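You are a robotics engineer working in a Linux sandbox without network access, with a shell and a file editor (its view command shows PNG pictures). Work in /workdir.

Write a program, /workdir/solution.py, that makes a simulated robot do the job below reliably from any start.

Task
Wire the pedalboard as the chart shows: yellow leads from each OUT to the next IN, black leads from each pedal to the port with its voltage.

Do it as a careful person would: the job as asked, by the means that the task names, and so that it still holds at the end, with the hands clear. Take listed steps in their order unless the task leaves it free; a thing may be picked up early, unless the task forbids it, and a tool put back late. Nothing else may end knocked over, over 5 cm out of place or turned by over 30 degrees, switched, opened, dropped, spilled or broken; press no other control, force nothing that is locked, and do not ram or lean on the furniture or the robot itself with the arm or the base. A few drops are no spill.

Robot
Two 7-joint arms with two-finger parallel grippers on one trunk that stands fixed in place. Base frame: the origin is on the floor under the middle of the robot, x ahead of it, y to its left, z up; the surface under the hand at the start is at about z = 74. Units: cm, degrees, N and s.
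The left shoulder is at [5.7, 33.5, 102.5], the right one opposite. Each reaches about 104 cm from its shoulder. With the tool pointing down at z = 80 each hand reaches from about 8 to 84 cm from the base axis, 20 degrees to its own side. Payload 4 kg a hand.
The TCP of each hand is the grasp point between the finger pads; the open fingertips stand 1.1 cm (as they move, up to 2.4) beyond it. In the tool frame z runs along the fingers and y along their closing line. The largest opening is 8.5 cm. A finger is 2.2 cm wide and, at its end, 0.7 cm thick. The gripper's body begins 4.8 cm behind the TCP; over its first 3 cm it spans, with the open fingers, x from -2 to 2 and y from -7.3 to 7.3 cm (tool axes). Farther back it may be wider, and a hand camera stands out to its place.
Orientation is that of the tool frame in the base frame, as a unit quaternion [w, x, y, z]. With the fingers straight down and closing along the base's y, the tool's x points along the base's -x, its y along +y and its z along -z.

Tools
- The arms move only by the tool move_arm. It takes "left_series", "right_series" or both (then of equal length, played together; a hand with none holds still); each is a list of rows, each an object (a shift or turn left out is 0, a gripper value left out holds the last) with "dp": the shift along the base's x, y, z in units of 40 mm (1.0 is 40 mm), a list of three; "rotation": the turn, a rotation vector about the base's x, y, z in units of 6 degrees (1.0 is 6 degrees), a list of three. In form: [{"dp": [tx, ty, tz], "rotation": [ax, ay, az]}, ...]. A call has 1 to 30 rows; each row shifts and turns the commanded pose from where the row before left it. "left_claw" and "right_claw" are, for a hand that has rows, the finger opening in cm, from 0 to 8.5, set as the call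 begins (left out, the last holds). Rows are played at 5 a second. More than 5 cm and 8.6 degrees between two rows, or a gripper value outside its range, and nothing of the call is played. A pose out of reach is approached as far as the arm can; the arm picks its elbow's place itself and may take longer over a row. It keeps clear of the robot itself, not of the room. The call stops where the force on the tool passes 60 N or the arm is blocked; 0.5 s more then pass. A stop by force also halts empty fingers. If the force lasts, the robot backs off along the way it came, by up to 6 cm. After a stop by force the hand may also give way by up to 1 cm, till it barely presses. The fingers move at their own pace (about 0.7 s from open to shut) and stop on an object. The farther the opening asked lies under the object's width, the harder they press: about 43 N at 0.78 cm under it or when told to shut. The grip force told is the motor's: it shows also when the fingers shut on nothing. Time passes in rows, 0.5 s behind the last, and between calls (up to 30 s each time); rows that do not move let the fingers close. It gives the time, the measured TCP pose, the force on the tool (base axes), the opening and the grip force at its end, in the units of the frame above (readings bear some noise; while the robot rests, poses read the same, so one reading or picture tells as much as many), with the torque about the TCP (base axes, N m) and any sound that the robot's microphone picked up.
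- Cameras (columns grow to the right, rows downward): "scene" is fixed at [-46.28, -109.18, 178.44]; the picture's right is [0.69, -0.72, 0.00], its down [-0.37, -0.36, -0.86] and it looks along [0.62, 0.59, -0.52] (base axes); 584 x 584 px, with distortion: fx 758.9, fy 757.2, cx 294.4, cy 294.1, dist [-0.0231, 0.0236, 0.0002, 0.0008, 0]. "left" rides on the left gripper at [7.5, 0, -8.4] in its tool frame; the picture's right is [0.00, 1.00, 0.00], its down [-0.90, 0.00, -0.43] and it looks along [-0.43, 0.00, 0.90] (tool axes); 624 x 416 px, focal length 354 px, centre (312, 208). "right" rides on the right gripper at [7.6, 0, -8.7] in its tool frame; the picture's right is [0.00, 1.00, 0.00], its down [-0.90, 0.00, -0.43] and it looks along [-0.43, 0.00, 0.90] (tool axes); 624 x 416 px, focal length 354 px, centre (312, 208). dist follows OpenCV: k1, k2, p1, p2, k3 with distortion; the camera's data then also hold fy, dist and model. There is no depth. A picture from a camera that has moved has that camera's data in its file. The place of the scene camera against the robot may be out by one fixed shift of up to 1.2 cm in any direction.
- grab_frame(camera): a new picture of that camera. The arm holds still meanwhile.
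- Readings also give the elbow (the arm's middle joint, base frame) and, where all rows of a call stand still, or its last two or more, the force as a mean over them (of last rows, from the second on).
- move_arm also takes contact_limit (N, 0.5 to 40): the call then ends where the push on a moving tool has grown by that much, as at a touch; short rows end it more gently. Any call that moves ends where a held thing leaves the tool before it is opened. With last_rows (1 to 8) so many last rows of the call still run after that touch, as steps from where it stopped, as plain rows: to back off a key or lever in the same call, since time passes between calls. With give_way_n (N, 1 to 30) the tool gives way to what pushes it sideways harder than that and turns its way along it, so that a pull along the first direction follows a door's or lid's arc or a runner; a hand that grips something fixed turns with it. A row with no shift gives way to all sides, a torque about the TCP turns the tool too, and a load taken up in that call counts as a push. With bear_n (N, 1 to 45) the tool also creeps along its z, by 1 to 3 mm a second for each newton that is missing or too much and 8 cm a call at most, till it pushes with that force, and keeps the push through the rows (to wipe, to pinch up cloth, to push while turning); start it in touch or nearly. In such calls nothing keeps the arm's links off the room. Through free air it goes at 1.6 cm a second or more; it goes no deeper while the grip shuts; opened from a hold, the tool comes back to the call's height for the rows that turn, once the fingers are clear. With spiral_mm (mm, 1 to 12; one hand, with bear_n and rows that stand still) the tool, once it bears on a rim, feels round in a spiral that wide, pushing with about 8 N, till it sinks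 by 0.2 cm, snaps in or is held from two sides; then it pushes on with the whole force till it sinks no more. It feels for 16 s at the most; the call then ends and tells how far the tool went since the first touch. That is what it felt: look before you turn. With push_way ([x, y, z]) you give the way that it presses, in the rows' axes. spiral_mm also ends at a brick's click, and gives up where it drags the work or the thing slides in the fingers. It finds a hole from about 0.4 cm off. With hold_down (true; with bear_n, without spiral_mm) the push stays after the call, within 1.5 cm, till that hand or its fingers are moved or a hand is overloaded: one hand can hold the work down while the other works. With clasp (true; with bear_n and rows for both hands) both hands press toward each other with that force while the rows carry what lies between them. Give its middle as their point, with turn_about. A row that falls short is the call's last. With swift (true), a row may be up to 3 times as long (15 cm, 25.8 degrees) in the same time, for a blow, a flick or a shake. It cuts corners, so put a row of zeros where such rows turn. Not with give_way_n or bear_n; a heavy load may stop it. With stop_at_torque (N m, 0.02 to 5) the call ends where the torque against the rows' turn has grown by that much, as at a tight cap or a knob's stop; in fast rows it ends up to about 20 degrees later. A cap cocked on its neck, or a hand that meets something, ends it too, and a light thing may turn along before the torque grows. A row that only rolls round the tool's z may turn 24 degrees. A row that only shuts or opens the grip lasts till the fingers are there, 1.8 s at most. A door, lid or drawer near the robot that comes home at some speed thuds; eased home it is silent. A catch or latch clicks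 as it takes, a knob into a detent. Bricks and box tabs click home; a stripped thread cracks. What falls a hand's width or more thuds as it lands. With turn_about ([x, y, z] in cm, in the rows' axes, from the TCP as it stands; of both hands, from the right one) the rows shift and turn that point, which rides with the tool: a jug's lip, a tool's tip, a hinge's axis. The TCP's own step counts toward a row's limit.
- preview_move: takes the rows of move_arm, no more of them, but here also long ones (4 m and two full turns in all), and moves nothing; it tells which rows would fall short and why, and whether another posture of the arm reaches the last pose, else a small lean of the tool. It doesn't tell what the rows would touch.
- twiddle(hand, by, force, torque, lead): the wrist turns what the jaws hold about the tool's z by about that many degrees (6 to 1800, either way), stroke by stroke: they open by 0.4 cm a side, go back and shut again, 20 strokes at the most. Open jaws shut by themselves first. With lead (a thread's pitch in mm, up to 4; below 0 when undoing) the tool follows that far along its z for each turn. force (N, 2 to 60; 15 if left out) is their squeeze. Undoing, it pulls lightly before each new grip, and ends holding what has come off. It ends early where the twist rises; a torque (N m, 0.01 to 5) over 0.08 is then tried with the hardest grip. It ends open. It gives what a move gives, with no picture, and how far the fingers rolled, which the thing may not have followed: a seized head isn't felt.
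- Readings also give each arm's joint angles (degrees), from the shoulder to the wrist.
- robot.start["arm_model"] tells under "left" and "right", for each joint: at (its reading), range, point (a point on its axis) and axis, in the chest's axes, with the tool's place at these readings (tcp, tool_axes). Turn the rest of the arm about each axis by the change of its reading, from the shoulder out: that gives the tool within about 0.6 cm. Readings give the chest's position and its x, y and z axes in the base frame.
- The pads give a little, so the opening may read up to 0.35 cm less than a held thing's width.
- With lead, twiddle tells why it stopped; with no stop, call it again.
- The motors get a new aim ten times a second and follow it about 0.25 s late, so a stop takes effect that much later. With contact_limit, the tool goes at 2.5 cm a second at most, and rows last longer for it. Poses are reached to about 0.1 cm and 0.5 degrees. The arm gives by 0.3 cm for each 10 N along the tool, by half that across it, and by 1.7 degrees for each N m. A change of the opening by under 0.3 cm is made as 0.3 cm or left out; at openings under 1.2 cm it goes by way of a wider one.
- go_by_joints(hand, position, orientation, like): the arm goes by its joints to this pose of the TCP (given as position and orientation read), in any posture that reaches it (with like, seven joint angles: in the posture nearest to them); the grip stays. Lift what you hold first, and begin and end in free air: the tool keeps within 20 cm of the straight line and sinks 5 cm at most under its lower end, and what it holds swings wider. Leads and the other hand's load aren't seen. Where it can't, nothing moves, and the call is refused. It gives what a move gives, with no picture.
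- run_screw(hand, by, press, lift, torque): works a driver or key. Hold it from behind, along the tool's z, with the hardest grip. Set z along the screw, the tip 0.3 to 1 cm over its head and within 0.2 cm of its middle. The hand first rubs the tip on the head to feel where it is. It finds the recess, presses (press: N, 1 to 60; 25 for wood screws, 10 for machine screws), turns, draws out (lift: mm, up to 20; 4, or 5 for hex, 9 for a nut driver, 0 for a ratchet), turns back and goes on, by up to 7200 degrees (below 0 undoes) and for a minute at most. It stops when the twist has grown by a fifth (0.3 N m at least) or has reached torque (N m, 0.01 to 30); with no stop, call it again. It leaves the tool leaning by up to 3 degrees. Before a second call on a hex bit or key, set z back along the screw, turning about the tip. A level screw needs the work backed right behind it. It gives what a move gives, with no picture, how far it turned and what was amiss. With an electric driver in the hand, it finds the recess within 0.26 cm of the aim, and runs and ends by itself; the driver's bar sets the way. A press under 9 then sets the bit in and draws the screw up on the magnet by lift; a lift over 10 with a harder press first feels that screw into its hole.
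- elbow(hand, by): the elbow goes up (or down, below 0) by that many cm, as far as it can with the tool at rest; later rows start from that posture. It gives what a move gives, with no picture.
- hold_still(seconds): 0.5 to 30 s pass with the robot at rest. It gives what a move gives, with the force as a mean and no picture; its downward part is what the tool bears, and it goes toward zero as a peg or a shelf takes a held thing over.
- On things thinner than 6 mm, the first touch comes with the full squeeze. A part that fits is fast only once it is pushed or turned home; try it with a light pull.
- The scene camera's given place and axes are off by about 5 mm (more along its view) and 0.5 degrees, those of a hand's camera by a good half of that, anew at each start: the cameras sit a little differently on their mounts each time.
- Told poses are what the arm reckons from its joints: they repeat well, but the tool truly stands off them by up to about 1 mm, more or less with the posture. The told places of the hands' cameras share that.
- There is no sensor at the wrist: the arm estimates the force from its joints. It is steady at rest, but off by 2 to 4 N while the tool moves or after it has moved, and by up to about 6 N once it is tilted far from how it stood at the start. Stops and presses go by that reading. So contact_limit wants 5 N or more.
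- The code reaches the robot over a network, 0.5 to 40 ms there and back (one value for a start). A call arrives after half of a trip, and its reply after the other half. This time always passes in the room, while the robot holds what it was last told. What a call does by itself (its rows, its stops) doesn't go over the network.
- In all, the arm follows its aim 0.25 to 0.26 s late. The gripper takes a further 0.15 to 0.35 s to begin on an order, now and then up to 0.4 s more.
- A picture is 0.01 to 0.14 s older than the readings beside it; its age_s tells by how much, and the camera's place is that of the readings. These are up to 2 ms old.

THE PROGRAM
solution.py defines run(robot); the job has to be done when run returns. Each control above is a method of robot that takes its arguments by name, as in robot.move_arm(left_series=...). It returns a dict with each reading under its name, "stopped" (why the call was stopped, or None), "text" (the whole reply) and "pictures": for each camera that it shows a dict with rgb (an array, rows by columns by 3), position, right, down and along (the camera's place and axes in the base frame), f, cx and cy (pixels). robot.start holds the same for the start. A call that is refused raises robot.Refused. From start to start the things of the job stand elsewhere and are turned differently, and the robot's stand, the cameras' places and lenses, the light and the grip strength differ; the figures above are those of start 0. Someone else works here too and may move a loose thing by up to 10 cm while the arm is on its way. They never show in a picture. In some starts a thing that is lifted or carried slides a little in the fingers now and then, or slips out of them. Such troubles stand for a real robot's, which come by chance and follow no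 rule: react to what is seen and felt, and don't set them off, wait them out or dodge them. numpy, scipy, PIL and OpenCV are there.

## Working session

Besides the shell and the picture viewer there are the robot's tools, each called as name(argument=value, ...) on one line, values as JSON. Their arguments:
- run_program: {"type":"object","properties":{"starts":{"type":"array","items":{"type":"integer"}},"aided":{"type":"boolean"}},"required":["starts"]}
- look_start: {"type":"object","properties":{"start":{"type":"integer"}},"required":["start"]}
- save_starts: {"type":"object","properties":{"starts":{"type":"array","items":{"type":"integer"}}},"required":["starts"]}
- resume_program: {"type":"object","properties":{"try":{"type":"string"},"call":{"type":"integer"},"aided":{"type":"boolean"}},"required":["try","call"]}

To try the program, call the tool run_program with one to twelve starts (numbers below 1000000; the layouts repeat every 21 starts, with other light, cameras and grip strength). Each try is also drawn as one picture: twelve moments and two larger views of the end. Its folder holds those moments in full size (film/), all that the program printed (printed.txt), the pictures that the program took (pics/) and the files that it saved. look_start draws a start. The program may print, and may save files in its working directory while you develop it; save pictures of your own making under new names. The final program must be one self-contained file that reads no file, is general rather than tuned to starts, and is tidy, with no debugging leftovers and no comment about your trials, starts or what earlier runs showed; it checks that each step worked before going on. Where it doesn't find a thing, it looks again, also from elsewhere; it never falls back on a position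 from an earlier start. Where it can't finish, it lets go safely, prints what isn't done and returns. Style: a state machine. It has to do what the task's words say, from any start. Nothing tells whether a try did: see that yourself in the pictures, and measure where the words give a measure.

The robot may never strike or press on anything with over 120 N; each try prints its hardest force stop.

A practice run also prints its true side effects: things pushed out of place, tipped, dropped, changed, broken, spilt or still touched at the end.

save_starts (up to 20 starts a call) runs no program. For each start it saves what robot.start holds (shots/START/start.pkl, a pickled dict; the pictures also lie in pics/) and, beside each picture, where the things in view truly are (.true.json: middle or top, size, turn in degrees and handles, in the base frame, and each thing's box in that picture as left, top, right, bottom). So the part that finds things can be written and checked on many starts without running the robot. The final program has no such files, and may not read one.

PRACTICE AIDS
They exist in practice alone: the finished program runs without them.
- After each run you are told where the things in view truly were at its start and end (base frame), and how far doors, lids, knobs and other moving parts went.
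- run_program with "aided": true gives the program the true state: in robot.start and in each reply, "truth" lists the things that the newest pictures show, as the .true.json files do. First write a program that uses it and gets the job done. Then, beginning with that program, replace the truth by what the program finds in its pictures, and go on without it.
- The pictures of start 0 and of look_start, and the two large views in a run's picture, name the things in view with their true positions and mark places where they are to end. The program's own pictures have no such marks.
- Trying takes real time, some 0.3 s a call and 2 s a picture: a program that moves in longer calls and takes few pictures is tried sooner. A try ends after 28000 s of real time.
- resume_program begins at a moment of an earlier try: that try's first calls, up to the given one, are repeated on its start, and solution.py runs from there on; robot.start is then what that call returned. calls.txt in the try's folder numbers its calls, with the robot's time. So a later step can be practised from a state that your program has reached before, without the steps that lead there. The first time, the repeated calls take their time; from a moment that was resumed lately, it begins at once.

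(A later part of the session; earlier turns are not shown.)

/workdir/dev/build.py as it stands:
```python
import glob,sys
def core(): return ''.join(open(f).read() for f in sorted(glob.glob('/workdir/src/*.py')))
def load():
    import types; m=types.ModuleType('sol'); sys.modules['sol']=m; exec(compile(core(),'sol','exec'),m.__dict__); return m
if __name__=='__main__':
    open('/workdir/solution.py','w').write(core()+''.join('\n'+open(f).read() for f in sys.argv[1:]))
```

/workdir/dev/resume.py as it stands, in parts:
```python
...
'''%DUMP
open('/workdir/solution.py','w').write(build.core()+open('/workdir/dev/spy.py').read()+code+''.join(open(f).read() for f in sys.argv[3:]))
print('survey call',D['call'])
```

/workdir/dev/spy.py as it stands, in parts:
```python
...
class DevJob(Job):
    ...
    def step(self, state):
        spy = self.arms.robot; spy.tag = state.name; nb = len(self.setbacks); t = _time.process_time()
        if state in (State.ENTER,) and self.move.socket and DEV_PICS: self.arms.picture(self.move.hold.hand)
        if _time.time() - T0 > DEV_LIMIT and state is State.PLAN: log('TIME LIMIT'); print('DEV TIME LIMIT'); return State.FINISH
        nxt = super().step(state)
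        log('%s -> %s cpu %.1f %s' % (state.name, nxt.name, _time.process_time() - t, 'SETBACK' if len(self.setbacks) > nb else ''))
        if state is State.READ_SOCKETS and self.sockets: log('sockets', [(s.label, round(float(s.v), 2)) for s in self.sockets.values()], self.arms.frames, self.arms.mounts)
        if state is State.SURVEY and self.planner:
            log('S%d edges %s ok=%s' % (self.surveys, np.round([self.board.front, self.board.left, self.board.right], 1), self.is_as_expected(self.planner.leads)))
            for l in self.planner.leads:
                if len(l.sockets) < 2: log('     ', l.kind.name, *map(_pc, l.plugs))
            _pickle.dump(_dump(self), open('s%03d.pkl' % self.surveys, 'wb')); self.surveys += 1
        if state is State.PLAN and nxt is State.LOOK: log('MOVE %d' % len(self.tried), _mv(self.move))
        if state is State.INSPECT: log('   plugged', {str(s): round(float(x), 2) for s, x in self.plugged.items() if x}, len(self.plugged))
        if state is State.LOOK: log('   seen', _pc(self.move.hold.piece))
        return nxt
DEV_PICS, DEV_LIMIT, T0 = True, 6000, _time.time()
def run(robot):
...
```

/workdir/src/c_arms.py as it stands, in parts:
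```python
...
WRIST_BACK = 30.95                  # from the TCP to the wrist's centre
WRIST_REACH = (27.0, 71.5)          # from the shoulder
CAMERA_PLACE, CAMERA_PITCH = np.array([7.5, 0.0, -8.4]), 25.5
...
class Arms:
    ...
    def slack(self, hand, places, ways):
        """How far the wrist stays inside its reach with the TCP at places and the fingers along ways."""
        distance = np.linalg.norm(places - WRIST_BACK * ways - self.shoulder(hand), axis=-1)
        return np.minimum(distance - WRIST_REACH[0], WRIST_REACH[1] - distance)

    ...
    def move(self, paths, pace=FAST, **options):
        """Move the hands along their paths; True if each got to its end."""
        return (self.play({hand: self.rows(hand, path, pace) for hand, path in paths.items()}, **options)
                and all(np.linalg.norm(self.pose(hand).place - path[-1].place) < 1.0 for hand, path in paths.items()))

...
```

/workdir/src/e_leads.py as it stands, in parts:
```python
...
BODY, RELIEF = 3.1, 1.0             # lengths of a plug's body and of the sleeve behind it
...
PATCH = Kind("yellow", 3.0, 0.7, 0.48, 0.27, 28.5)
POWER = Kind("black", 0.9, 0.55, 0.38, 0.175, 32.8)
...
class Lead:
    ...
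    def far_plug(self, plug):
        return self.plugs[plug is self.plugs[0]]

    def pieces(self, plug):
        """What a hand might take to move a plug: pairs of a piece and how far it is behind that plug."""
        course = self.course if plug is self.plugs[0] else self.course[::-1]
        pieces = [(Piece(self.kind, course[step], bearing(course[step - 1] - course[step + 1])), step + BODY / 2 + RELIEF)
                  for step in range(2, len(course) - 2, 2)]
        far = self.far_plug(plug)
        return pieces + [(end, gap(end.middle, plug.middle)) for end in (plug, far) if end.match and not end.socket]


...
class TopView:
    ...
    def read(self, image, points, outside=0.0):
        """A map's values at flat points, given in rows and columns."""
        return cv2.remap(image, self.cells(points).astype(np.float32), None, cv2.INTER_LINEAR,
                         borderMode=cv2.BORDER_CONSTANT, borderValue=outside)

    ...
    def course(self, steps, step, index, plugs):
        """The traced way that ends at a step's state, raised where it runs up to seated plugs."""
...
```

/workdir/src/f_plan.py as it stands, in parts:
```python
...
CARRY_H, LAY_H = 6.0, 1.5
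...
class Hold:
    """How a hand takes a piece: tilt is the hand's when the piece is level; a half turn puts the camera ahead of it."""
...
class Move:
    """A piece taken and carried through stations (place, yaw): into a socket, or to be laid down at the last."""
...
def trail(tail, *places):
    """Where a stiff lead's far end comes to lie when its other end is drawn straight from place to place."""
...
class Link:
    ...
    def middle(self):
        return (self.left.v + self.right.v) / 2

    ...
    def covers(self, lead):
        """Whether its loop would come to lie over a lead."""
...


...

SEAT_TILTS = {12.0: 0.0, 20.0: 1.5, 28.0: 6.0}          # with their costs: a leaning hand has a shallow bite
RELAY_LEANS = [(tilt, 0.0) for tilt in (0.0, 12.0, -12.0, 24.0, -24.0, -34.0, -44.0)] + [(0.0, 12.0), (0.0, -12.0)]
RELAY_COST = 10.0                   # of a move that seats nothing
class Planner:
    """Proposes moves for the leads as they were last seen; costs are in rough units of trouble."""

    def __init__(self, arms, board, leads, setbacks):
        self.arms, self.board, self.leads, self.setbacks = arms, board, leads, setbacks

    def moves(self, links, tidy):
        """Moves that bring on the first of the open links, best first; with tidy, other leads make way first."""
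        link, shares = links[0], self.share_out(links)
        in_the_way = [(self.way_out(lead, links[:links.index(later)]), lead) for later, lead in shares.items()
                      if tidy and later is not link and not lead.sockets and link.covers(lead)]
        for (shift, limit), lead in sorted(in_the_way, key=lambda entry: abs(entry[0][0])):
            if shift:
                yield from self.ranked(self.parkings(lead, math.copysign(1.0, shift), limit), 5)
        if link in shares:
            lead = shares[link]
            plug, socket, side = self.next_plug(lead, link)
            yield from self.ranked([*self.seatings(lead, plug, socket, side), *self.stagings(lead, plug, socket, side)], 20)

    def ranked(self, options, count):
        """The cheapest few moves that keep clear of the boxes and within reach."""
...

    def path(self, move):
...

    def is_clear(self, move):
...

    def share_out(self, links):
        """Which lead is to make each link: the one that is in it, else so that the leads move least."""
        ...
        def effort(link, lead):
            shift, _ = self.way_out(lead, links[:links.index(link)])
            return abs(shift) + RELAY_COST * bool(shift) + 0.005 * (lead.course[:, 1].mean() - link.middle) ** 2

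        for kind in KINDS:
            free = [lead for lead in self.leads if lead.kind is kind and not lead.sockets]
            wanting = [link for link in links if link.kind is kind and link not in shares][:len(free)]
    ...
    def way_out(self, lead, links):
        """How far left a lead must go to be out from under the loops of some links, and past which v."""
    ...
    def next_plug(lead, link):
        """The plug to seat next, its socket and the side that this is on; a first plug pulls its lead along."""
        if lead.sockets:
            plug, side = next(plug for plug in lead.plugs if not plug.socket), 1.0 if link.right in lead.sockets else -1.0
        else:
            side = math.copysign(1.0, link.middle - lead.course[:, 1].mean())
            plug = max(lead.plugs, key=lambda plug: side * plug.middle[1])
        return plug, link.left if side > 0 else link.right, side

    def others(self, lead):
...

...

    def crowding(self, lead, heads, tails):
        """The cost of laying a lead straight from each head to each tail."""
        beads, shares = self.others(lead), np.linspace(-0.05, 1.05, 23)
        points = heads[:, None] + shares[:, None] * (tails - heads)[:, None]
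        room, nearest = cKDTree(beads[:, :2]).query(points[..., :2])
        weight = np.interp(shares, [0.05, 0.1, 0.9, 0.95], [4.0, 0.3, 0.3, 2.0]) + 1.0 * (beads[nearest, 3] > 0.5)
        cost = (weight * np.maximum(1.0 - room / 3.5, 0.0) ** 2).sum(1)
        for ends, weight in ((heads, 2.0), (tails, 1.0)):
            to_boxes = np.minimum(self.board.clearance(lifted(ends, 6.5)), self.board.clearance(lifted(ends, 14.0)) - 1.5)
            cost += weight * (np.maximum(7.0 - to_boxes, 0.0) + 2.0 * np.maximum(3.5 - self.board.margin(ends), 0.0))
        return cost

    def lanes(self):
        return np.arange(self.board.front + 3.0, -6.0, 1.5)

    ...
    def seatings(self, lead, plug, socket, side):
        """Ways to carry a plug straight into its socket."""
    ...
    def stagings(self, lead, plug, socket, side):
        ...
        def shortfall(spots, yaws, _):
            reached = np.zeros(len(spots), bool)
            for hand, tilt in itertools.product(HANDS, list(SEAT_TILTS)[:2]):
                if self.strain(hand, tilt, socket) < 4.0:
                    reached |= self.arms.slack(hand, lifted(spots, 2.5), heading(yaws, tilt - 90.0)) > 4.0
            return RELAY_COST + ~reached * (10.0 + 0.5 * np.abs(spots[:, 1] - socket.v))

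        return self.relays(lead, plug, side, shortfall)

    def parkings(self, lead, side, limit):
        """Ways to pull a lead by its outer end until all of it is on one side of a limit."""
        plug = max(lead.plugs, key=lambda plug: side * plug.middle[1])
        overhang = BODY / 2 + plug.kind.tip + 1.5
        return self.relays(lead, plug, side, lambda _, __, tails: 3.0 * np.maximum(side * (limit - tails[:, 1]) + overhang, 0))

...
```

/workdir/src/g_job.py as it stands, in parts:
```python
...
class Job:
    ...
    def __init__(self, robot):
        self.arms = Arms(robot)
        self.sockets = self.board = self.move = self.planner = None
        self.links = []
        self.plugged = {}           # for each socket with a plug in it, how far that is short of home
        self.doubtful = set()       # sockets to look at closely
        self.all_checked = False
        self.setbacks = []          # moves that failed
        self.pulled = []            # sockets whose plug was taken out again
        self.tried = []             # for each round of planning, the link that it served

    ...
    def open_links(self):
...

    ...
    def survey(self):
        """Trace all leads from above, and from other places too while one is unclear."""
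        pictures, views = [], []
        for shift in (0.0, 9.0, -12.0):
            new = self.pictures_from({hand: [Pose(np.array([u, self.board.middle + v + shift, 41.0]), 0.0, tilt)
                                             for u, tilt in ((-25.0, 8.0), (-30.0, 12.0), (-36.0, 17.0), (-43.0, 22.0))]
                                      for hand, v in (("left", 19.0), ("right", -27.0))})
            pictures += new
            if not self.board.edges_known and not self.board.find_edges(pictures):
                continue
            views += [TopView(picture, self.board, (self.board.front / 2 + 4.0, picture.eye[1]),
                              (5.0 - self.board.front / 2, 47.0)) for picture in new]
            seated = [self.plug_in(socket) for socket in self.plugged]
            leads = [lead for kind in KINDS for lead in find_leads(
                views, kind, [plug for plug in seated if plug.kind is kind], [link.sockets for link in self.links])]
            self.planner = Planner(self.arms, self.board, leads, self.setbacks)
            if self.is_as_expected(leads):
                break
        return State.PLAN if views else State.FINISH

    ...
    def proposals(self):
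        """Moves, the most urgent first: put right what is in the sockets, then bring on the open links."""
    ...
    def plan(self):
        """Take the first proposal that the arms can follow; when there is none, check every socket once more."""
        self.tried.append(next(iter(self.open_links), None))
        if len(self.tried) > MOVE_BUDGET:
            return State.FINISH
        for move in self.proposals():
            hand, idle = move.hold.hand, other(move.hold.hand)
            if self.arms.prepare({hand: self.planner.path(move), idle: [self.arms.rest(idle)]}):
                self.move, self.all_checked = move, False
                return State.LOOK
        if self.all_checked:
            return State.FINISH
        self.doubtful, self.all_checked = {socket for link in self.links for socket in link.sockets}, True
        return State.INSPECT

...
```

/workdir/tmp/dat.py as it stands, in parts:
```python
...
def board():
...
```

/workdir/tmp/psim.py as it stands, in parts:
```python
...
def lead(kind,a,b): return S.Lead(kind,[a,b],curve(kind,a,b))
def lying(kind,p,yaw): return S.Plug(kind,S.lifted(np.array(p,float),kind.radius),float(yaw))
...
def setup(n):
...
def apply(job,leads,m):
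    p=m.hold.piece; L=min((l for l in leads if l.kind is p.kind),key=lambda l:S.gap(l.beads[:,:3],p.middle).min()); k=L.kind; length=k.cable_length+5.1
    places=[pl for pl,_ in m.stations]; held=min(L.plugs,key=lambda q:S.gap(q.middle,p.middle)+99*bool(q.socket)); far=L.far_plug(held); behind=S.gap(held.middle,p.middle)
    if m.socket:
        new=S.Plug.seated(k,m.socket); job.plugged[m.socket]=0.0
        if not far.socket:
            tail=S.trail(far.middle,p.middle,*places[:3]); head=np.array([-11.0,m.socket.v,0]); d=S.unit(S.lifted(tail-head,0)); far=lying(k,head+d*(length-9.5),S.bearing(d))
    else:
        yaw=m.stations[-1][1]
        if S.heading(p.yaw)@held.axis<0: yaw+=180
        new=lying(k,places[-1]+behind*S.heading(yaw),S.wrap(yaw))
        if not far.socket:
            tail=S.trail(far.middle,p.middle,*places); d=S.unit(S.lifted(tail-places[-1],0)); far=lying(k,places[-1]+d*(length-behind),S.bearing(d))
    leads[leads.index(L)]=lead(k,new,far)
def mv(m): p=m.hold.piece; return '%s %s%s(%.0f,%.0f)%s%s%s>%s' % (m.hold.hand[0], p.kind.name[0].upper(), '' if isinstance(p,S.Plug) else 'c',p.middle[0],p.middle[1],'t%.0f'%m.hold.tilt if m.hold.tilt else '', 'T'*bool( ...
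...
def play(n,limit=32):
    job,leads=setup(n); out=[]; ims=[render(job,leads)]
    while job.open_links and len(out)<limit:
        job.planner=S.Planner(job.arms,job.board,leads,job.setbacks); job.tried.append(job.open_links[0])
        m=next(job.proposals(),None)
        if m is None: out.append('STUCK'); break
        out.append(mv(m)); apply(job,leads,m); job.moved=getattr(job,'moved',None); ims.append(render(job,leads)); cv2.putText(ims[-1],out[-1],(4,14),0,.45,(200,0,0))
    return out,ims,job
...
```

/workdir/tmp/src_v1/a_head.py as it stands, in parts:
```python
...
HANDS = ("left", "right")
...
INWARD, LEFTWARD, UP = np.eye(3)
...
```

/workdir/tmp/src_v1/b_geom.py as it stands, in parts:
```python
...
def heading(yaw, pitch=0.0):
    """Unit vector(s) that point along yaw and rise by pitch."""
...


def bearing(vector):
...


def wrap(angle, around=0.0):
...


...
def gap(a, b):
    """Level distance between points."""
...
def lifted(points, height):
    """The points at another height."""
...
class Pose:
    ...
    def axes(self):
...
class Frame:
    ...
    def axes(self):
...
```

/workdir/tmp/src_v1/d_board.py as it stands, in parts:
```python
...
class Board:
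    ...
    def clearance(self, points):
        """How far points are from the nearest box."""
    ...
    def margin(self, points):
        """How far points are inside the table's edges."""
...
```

View /workdir/tmp/v.png

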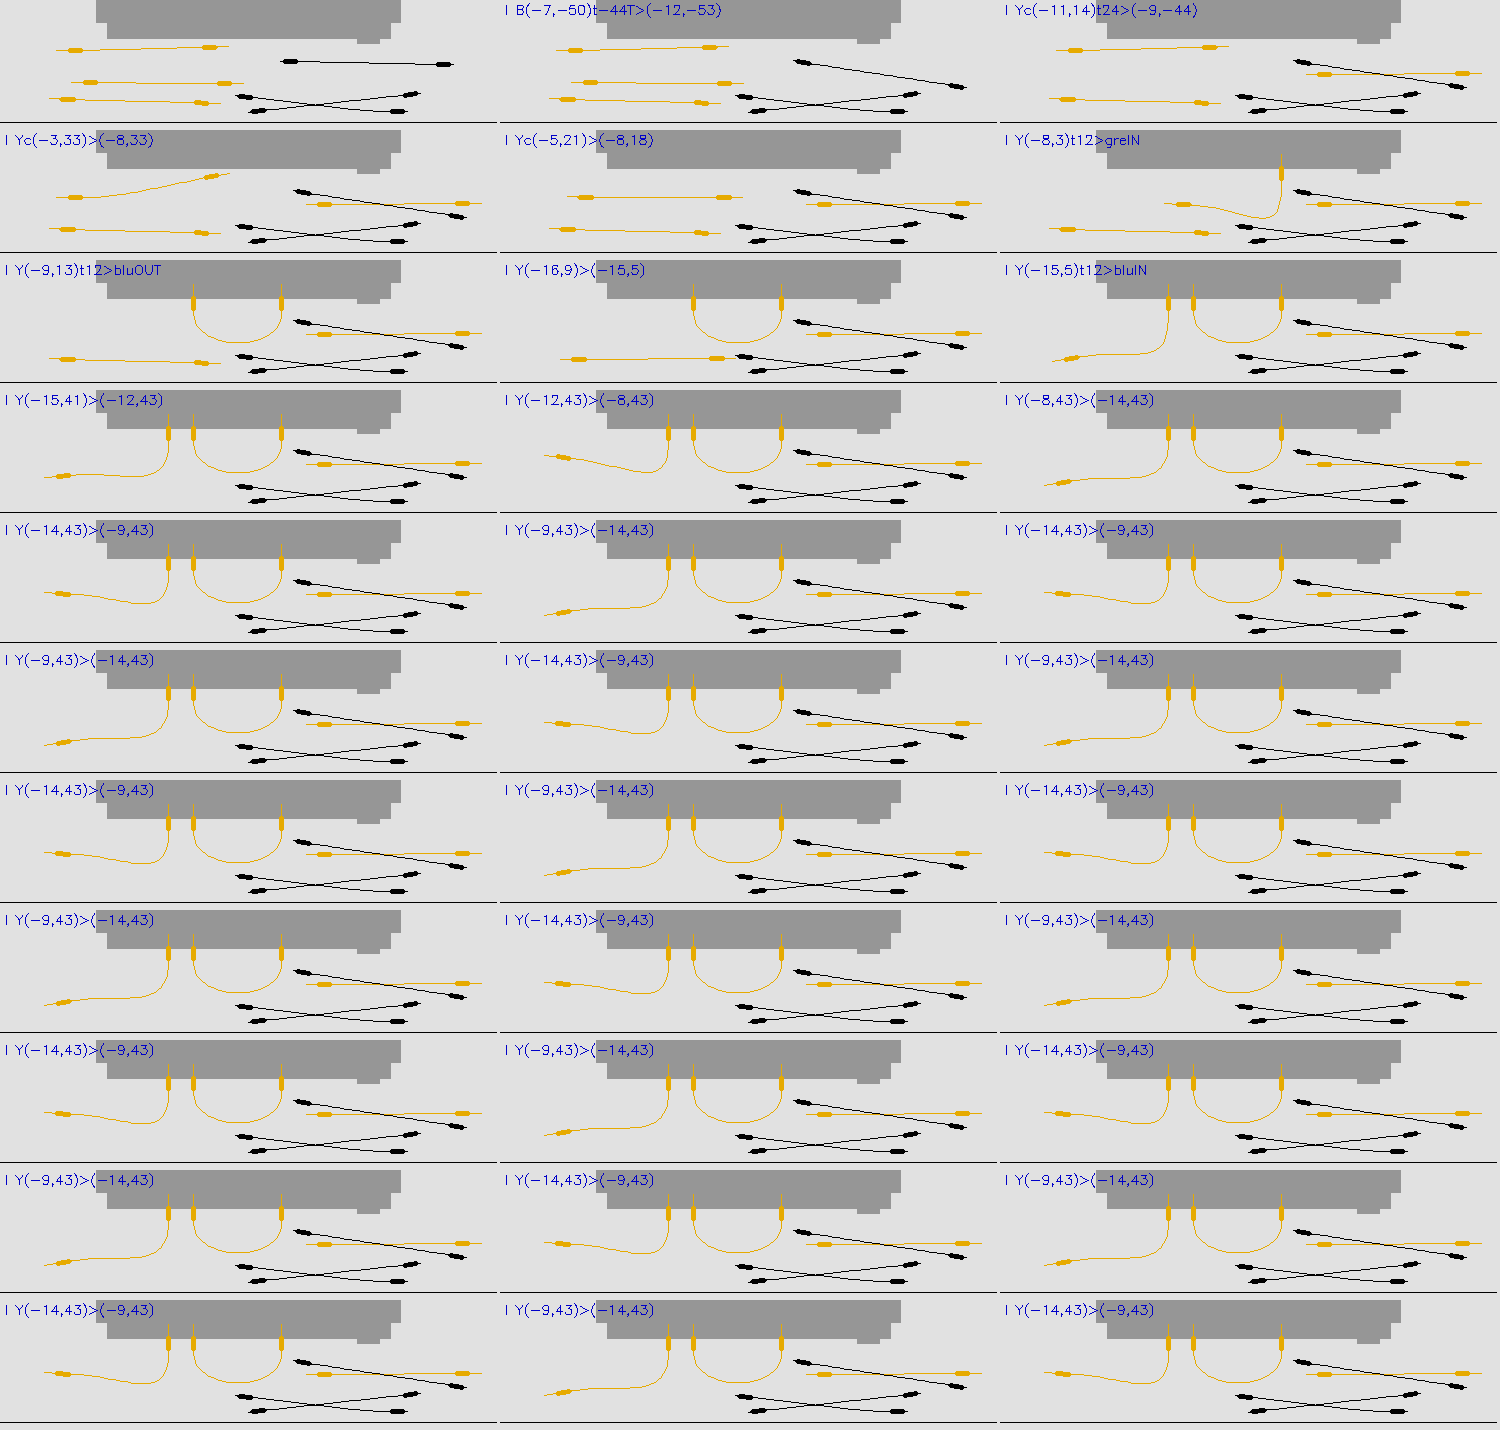

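```bash
cd /workdir/tmp; python3 - <<'E'
from psim import *
job,leads=setup(6)
for i in range(8):
    job.planner=S.Planner(job.arms,job.board,leads,job.setbacks); m=next(job.proposals()); apply(job,leads,m)
P=job.planner=S.Planner(job.arms,job.board,leads,job.setbacks); link=job.open_links[0]; L=P.share_out(job.open_links)[link]
for c,m in P.seatings(L,*P.next_plug(L,link)):
    if m.hold.hand=='left': print(round(c,1),mv(m),[round(float(job.arms.slack('left',p.place,p.axes[:,2])),1) for p in P.path(m)],P.is_clear(m))
print(job.arms.chains['left'].limits.T, job.arms.chains['left'].points)
E
```

```text
0.0 l Y(-15,41)t12>redOUT [1.5, 4.8, 3.1, 4.3, 1.0, 3.1, 3.9, 8.3] False
2.0 l Y(-15,41)t20>redOUT [1.2, 4.6, 3.0, 4.0, -1.8, -1.5, -0.6, 3.7] False
26.0 l Y(-15,41)t28>redOUT [1.8, 5.1, 3.5, 4.2, -4.2, -6.0, -5.1, -0.8] False
[[-175. -126. -175.    2. -175. -117. -175.]
 [ 175.  126.  175.  145.  175.  117.  175.]] [[  6.    33.    89.64]
 [  6.22  33.49 102.48]
 [ 13.07  31.18 122.25]
 [ 20.05  27.81 141.82]
 [ 36.47  40.62 140.79]
 [ 44.64  47.36 140.37]
 [ 44.65  47.36 123.62]]
```

```bash
cd /workdir; python3 - <<'E'
s=open('src/f_plan.py').read()
s=s.replace("SEAT_TILTS = {12.0: 0.0, 20.0: 1.5, 28.0: 6.0}          # with their costs: a leaning hand has a shallow bite",
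"SEAT_TILTS = {12.0: 0.0, 20.0: 1.5, 6.0: 2.0, 28.0: 6.0}        # with their costs: a leaning hand has a shallow bite")
s=s.replace("RELAY_LEANS = [(tilt, 0.0) for tilt in (0.0, 12.0, -12.0, 24.0, -24.0, -34.0, -44.0)] + [(0.0, 12.0), (0.0, -12.0)]",
"RELAY_LEANS = ([(tilt, 0.0) for tilt in (0.0, 12.0, -12.0, 24.0, -24.0, -34.0, -44.0)]\n               + [(0.0, roll) for roll in (10.0, -10.0, 17.0, -17.0)])")
s=s.replace("""    def __init__(self, arms, board, leads, setbacks):
        self.arms, self.board, self.leads, self.setbacks = arms, board, leads, setbacks
""","""    def __init__(self, arms, board, leads, made, setbacks):
        self.arms, self.board, self.leads, self.made, self.setbacks = arms, board, leads, made, setbacks
""")
a=s.index("        in_the_way = [(self.way_out"); b=s.index("        if link in shares:")
s=s[:a]+"""        for kind in (POWER, PATCH) if tidy else ():
            yield from self.ranked([option for later, lead in shares.items()
                                    if later is not link and lead.kind is kind and not lead.sockets and link.covers(lead)
                                    for option in self.parkings(lead, links[:links.index(later)])], 5)
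"""+s[b:]
s=s.replace("""            shift, _ = self.way_out(lead, links[:links.index(link)])
            return abs(shift) + RELAY_COST * bool(shift) + 0.005 * (lead.course[:, 1].mean() - link.middle) ** 2
""","""            shift, _ = self.way_out(lead, links[:links.index(link)])
            distance = link.middle - lead.course[:, 1].mean()
            cramped = self.cramping(lead.outer_plug(shift or distance).middle)
            return abs(shift) + RELAY_COST * bool(shift) + 0.005 * distance ** 2 + 4.0 * cramped
""")
s=s.replace("            plug = max(lead.plugs, key=lambda plug: side * plug.middle[1])\n        return plug, link","            plug = lead.outer_plug(side)\n        return plug, link")
a=s.index("    def crowding(self"); b=s.index("    def lanes(self)")
s=s[:a]+'''    def cramping(self, places):
        """How much room a hand lacks between the boxes and plugs that lie at places."""
        to_boxes = np.minimum(self.board.clearance(lifted(places, 6.5)), self.board.clearance(lifted(places, 14.0)) - 1.5)
        return np.maximum(6.5 - to_boxes, 0.0)

    def crowding(self, lead, heads, tails):
        """The cost of laying a lead straight from each head to each tail."""
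        beads, shares = self.others(lead), np.linspace(-0.05, 1.05, 23)
        points = heads[:, None] + shares[:, None] * (tails - heads)[:, None]
        room, nearest = cKDTree(beads[:, :2]).query(points[..., :2])
        weight = np.interp(shares, [0.05, 0.1, 0.9, 0.95], [4.0, 0.3, 0.3, 2.0]) + 1.0 * (beads[nearest, 3] > 0.5)
        cost = (weight * np.maximum(1.0 - room / 3.5, 0.0) ** 2).sum(1)
        for ends, weight in ((heads, 2.0), (tails, 1.0)):
            cost += weight * (self.cramping(ends) + 2.0 * np.maximum(4.0 - self.board.margin(ends), 0.0))
        return cost

    def sweeping(self, lead, start, tail, heads, tails):
        """The cost of shoving other loose leads aside when a lead swings from one line to others."""
        beads = np.vstack([[99.0, 0.0, 0.0, 0.0], *(own.beads for own in self.leads if own is not lead and not own.sockets)])
        sides = []
        for a, b in ((start[None], tail[None]), (heads, tails)):
            share = (beads[:, 1] - a[:, 1:2]) / (b[:, 1:2] - a[:, 1:2] + 1e-6)
            sides.append(np.sign(beads[:, 0] - a[:, :1] - share * (b[:, :1] - a[:, :1])) * (np.abs(share - 0.5) < 0.5))
        return 0.15 * (sides[0] * sides[1] < 0).sum(1)

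'''+s[b:]
a=s.index("    def parkings(self")
s=s[:a]+'''    def parkings(self, lead, links):
        """Ways to pull a lead by its outer end out from under the loops of some links."""
        shift, limit = self.way_out(lead, links)
        side, overhang = np.sign(shift), BODY / 2 + lead.kind.tip + 1.5
        if shift:
            yield from self.relays(lead, lead.outer_plug(side), side,
                                   lambda _, __, tails: 3.0 * np.maximum(side * (limit - tails[:, 1]) + overhang, 0.0))

    def relays(self, lead, plug, side, shortfall):
        """Ways to lay a plug down elsewhere, held by itself or its cable; shortfall rates the places."""
        along = np.arange(self.board.right + 3.0, self.board.left - 2.0, 1.5)
        spots = np.stack(np.meshgrid(self.lanes(), along, CARRY_H), -1).reshape(-1, 3)
        start, far = lifted(plug.middle, CARRY_H), lead.far_plug(plug)
        shifts = spots - start
        run = np.maximum(np.abs(shifts[:, 1:2]) - 12.0, 0.0) * np.sign(shifts[:, 1:2]) * LEFTWARD
        if far.socket:
            tails = np.tile([-10.0, far.socket.v + 3.0 * side, 0.0], (len(spots), 1))
            slack = lead.kind.cable_length - gap(spots, tails)
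            costs = np.where((slack > 4.5) & (slack < 14.0), 0.5 * slack - 2.0, np.inf)
        else:
            tails = trail(far.middle, start, spots - run, spots)
            costs = (0.6 * np.maximum(-side * shifts[:, 1], 0.0)
                     + self.sweeping(lead, start, far.middle, spots - run, trail(far.middle, start, spots - run)))
        yaws = wrap(bearing(spots - tails), 90.0 * side)
        costs = costs + shortfall(spots, yaws, tails) + self.crowding(lead, spots, tails) + 0.05 * gap(spots, start)
        costs[np.abs(yaws - 90.0 * side) > 60.0] = np.inf
        for piece, behind in lead.pieces(plug):
            flipped = behind > 0 and isinstance(piece, Plug)
            piece = replace(piece, yaw=wrap(piece.yaw, 90.0 * side * (-1 if flipped else 1)))
            if behind < 9.0:
                facing, places = yaws, spots - behind * heading(yaws)
            else:
                facing, places = np.full(len(spots), piece.yaw), lifted(piece.middle, CARRY_H) + shifts
            safe = np.minimum(self.board.margin(places), self.board.margin(spots)) > (4.5 if behind else 0.0)
            rated = np.where(safe & (gap(places, piece.middle) > 3.0), costs + self.staleness(lead, places), np.inf)
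            for hand, half_turn, (tilt, roll) in itertools.product(HANDS, (0.0, 180.0), RELAY_LEANS):
                hold = Hold(hand, piece, tilt, -math.copysign(half_turn, piece.yaw), roll)
                trouble = self.trouble(hold, lead) if isinstance(piece, Plug) or not roll else np.inf
                if trouble < np.inf:
                    reached = self.arms.slack(hand, lifted(places, 3.0), heading(facing + hold.turn, tilt - 90.0)) > 2.5
                    best = np.where(reached, rated, np.inf).argmin()
                    stations = [(places[best] - run[best], facing[best]), (places[best], facing[best])]
                    awkward = ((0.06 * abs(tilt) + 0.025 * roll ** 2) * (1 + bool(behind)) + bool(half_turn)
                               + 0.5 * behind + (lead.kind is POWER) * max(behind - 9.0, 0.0))
                    yield (rated[best] if reached[best] else np.inf) + trouble + awkward, Move(hold, stations)

    def staleness(self, lead, places):
        """The cost of laying something down again where the last few moves did, which gets nowhere."""
        return sum(6.0 * (gap(places, move.stations[-1][0]) < 4.5) for move in self.made[-8:]
                   if not move.socket and move.hold.piece.kind is lead.kind)
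'''
open('src/f_plan.py','w').write(s)
s=open('src/e_leads.py').read()
s=s.replace("""    def pieces(self, plug):""","""    def outer_plug(self, side):
        \"\"\"The plug that lies farther left (side above 0) or right.\"\"\"
        return max(self.plugs, key=lambda plug: side * plug.middle[1])

    def pieces(self, plug):""")
open('src/e_leads.py','w').write(s)
s=open('src/c_arms.py').read()
s=s.replace("WRIST_REACH = (27.0, 71.5)","WRIST_REACH = (25.5, 71.5)")
open('src/c_arms.py','w').write(s)
s=open('src/g_job.py').read()
s=s.replace("        self.setbacks = []          # moves that failed\n","        self.made = []              # all moves that were begun\n        self.setbacks = []          # those that failed\n")
s=s.replace("Planner(self.arms, self.board, leads, self.setbacks)","Planner(self.arms, self.board, leads, self.made, self.setbacks)")
s=s.replace("                self.move, self.all_checked = move, False\n","                self.move, self.all_checked = move, False\n                self.made.append(move)\n")
open('src/g_job.py','w').write(s)
s=open('tmp/psim.py').read()
s=s.replace("leads,job.setbacks)","leads,job.made,job.setbacks)").replace("out.append(mv(m)); apply","out.append(mv(m)); job.made.append(m); apply")
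s=s.replace("""    else:
        yaw=m.stations[-1][1]
""","""    elif behind>9 and not far.socket or (isinstance(p,S.Plug) and abs(S.wrap(m.stations[-1][1]-p.yaw))<1e-6):
        d=S.lifted(places[-1]-p.middle,0); new=lying(k,held.middle+d,held.yaw); far=far if far.socket else lying(k,far.middle+d*[0.6,1,0],far.yaw)
    else:
        yaw=m.stations[-1][1]
""")
open('tmp/psim.py','w').write(s)
E
cd tmp; time python3 psim.py -v 6 1 15 18 10 0
```

```text
6 18 open 0 cable 2 l B(-7,-50)t-44T>(-12,-53) | l Y(-11,3)t-44T>(-9,-55) | l Yc(-3,33)>(-8,33) | l Yc(-5,17)t12>(-10,16) | l Y(-7,5)t12>greIN | l Y(-11,13)t12>bluOUT | l Y(-16,9)t12>bluIN | l Y(-15,41)t12>redOUT | l B(-15,-2)t12>red9V | l B(-14,-2)t12>gre9V | l B(-18,-5)t12>blu12V | l B(-13,-15)t12>gre12V | l B(-6,-16)t12>gre18V | l B(-11,-28)R>(-14,-31) | l B(-14,-31)t12>gre18V | l Y(-9,-21)>(-12,-19) | l Y(-12,-19)t20>greOUT | l Y(-10,-41)t20>broIN
1 19 open 0 cable 1 r B(-16,-49)>(-16,-52) | r B(-16,-41)>(-14,-56) | l Y(-4,40)>(-10,52) | r Y(-4,-3)R>(-8,-58) | r Y(-9,6)t12>greIN | l Y(-12,13)t12>bluOUT | l Y(-6,18)t12>bluIN | l Y(-11,41)t12>redOUT | l B(-14,-3)>(-16,26) | l B(-16,26)t12>red9V | l Bc(-12,8)>(-8,7) | r B(-7,-4)t12>gre9V | r B(-6,-15)t20>blu12V | r B(-14,-14)t12>gre12V | r B(-11,-19)t12>gre18V | r B(-12,-28)t12>gre18V | r Y(-6,-24)R>(-9,-22) | r Y(-9,-22)t20>greOUT | r Y(-9,-41)t20>broIN
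15 19 open 0 cable 3 r B(-7,-35)t-12>(-15,-53) | r B(-11,-41)R>(-9,-56) | l Y(-4,46)>(-8,52) | r Y(-6,3)>(-12,-58) | r Y(-11,7)t12>greIN | r Y(-13,13)t12>bluOUT | l Yc(-4,33)>(-10,32) | l Y(-8,17)t12>bluIN | l Y(-11,41)t12>redOUT | r B(-14,-14)t20>red9V | r Bc(-13,8)>(-8,7) | r B(-7,-4)t12>gre9V | r B(-7,-16)t12>blu12V | r B(-14,-14)t12>gre12V | r B(-12,-19)t12>gre18V | r Bc(-11,-18)>(-15,-21) | r B(-13,-31)t20>gre18V | r Y(-10,-24)t20>greOUT | r Y(-11,-41)t20>broIN
18 19 open 0 cable 2 r B(-11,-40)>(-10,-53) | r B(-7,-50)>(-8,-58) | l Y(-7,44)>(-9,53) | r Y(-6,8)>(-14,-58) | r Y(-13,13)t6>greIN | l Y(-8,13)t12>bluOUT | l Yc(-5,32)>(-10,31) | l Y(-8,19)t12>bluIN | l Y(-11,41)t12>redOUT | l B(-17,1)t12>red9V | l Bc(-13,6)>(-8,5) | r B(-8,-4)t12>gre9V | r B(-12,-16)t20>blu12V | r B(-11,-15)t12>gre12V | r B(-5,-20)R>(-8,-17) | r B(-8,-17)t12>gre18V | r B(-9,-28)t12>gre18V | r Y(-13,-24)t20>greOUT | r Y(-12,-41)t20>broIN
10 20 open 0 cable 1 r B(-20,-44)>(-16,-53) | r B(-6,-49)>(-8,-55) | l Y(-3,37)>(-8,53) | r Y(-13,3)>(-18,-59) | r Y(-9,5)t6>greIN | l Y(-9,13)t12>bluOUT | l Y(-4,20)R>(-8,19) | l Y(-8,19)t12>bluIN | l Y(-9,41)t12>redOUT | r B(-9,-15)>(-8,7) | l Bc(-8,2)>(-15,43) | l B(-13,9)t12>gre9V | l B(-13,32)t12>red9V | r B(-12,-16)t28>blu12V | r B(-13,-15)t12>gre12V | r B(-4,-17)R>(-8,-16) | r B(-8,-16)t12>gre18V | r B(-9,-28)t12>gre18V | r Y(-17,-26)t20>greOUT | r Y(-15,-41)t20>broIN
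0 20 open 0 cable 4 r B(-7,-40)t-34>(-10,-55) | r B(-5,-36)t-24>(-15,-52) | r Bc(-3,-47)>(-7,-50) | l Y(-2,45)>(-8,53) | l Y(-8,9)t28>greIN | l Y(-9,13)t12>bluOUT | r Y(-18,7)>(-16,-58) | l Yc(-5,30)t12>(-9,29) | l Y(-8,19)t12>bluIN | l Y(-10,41)t12>redOUT | r Bc(-12,-39)t24>(-16,-11) | l B(-9,13)t6>red9V | l B(-15,-2)t12>gre9V | r B(-9,-17)t28>blu12V | r B(-12,-15)t12>gre12V | r Bc(-5,-34)t-34T>(-10,-32) | r B(-8,-16)t12>gre18V | r B(-11,-28)t12>gre18V | r Y(-16,-24)t20>greOUT | r Y(-14,-41)t20>broIN
real	0m20.510s
user	0m20.535s
sys	0m0.124s
```

```bash
cd /workdir; python3 - <<'E'
s=open('src/f_plan.py').read()
s=s.replace("""            return RELAY_COST + ~reached * (10.0 + 0.5 * np.abs(spots[:, 1] - socket.v))
""","""            past = side * (spots[:, 1] - socket.v)
            return RELAY_COST + ~reached * (10.0 + 0.5 * np.abs(past)) + 0.5 * np.maximum(past, 0.0) * (not lead.sockets)
""")
open('src/f_plan.py','w').write(s)
s=open('dev/spy.py').read()
s=s.replace("if _time.time() - T0 > DEV_LIMIT and state","if (_time.time() - T0 > DEV_LIMIT or len(self.made) > 36) and state").replace("True, 6000,","True, 2700,")
open('dev/spy.py','w').write(s)
E
python3 tmp/psim.py | tr '\n' ';'; python3 dev/build.py dev/spy.py
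```

```text
0 20 open 0 cable 4 ;1 19 open 0 cable 1 ;2 17 open 0 cable 1 ;3 15 open 0 cable 1 ;4 20 open 0 cable 2 ;5 17 open 0 cable 1 ;6 18 open 0 cable 2 ;7 15 open 0 cable 0 ;8 21 open 0 cable 3 ;9 20 open 0 cable 4 ;10 21 open 0 cable 2 ;11 20 open 0 cable 2 ;12 19 open 0 cable 0 ;13 16 open 0 cable 2 ;14 19 open 0 cable 1 ;15 19 open 0 cable 3 ;16 20 open 0 cable 2 ;17 17 open 0 cable 0 ;18 19 open 0 cable 2 ;19 21 open 0 cable 5 ;20 19 open 0 cable 3 ;
```

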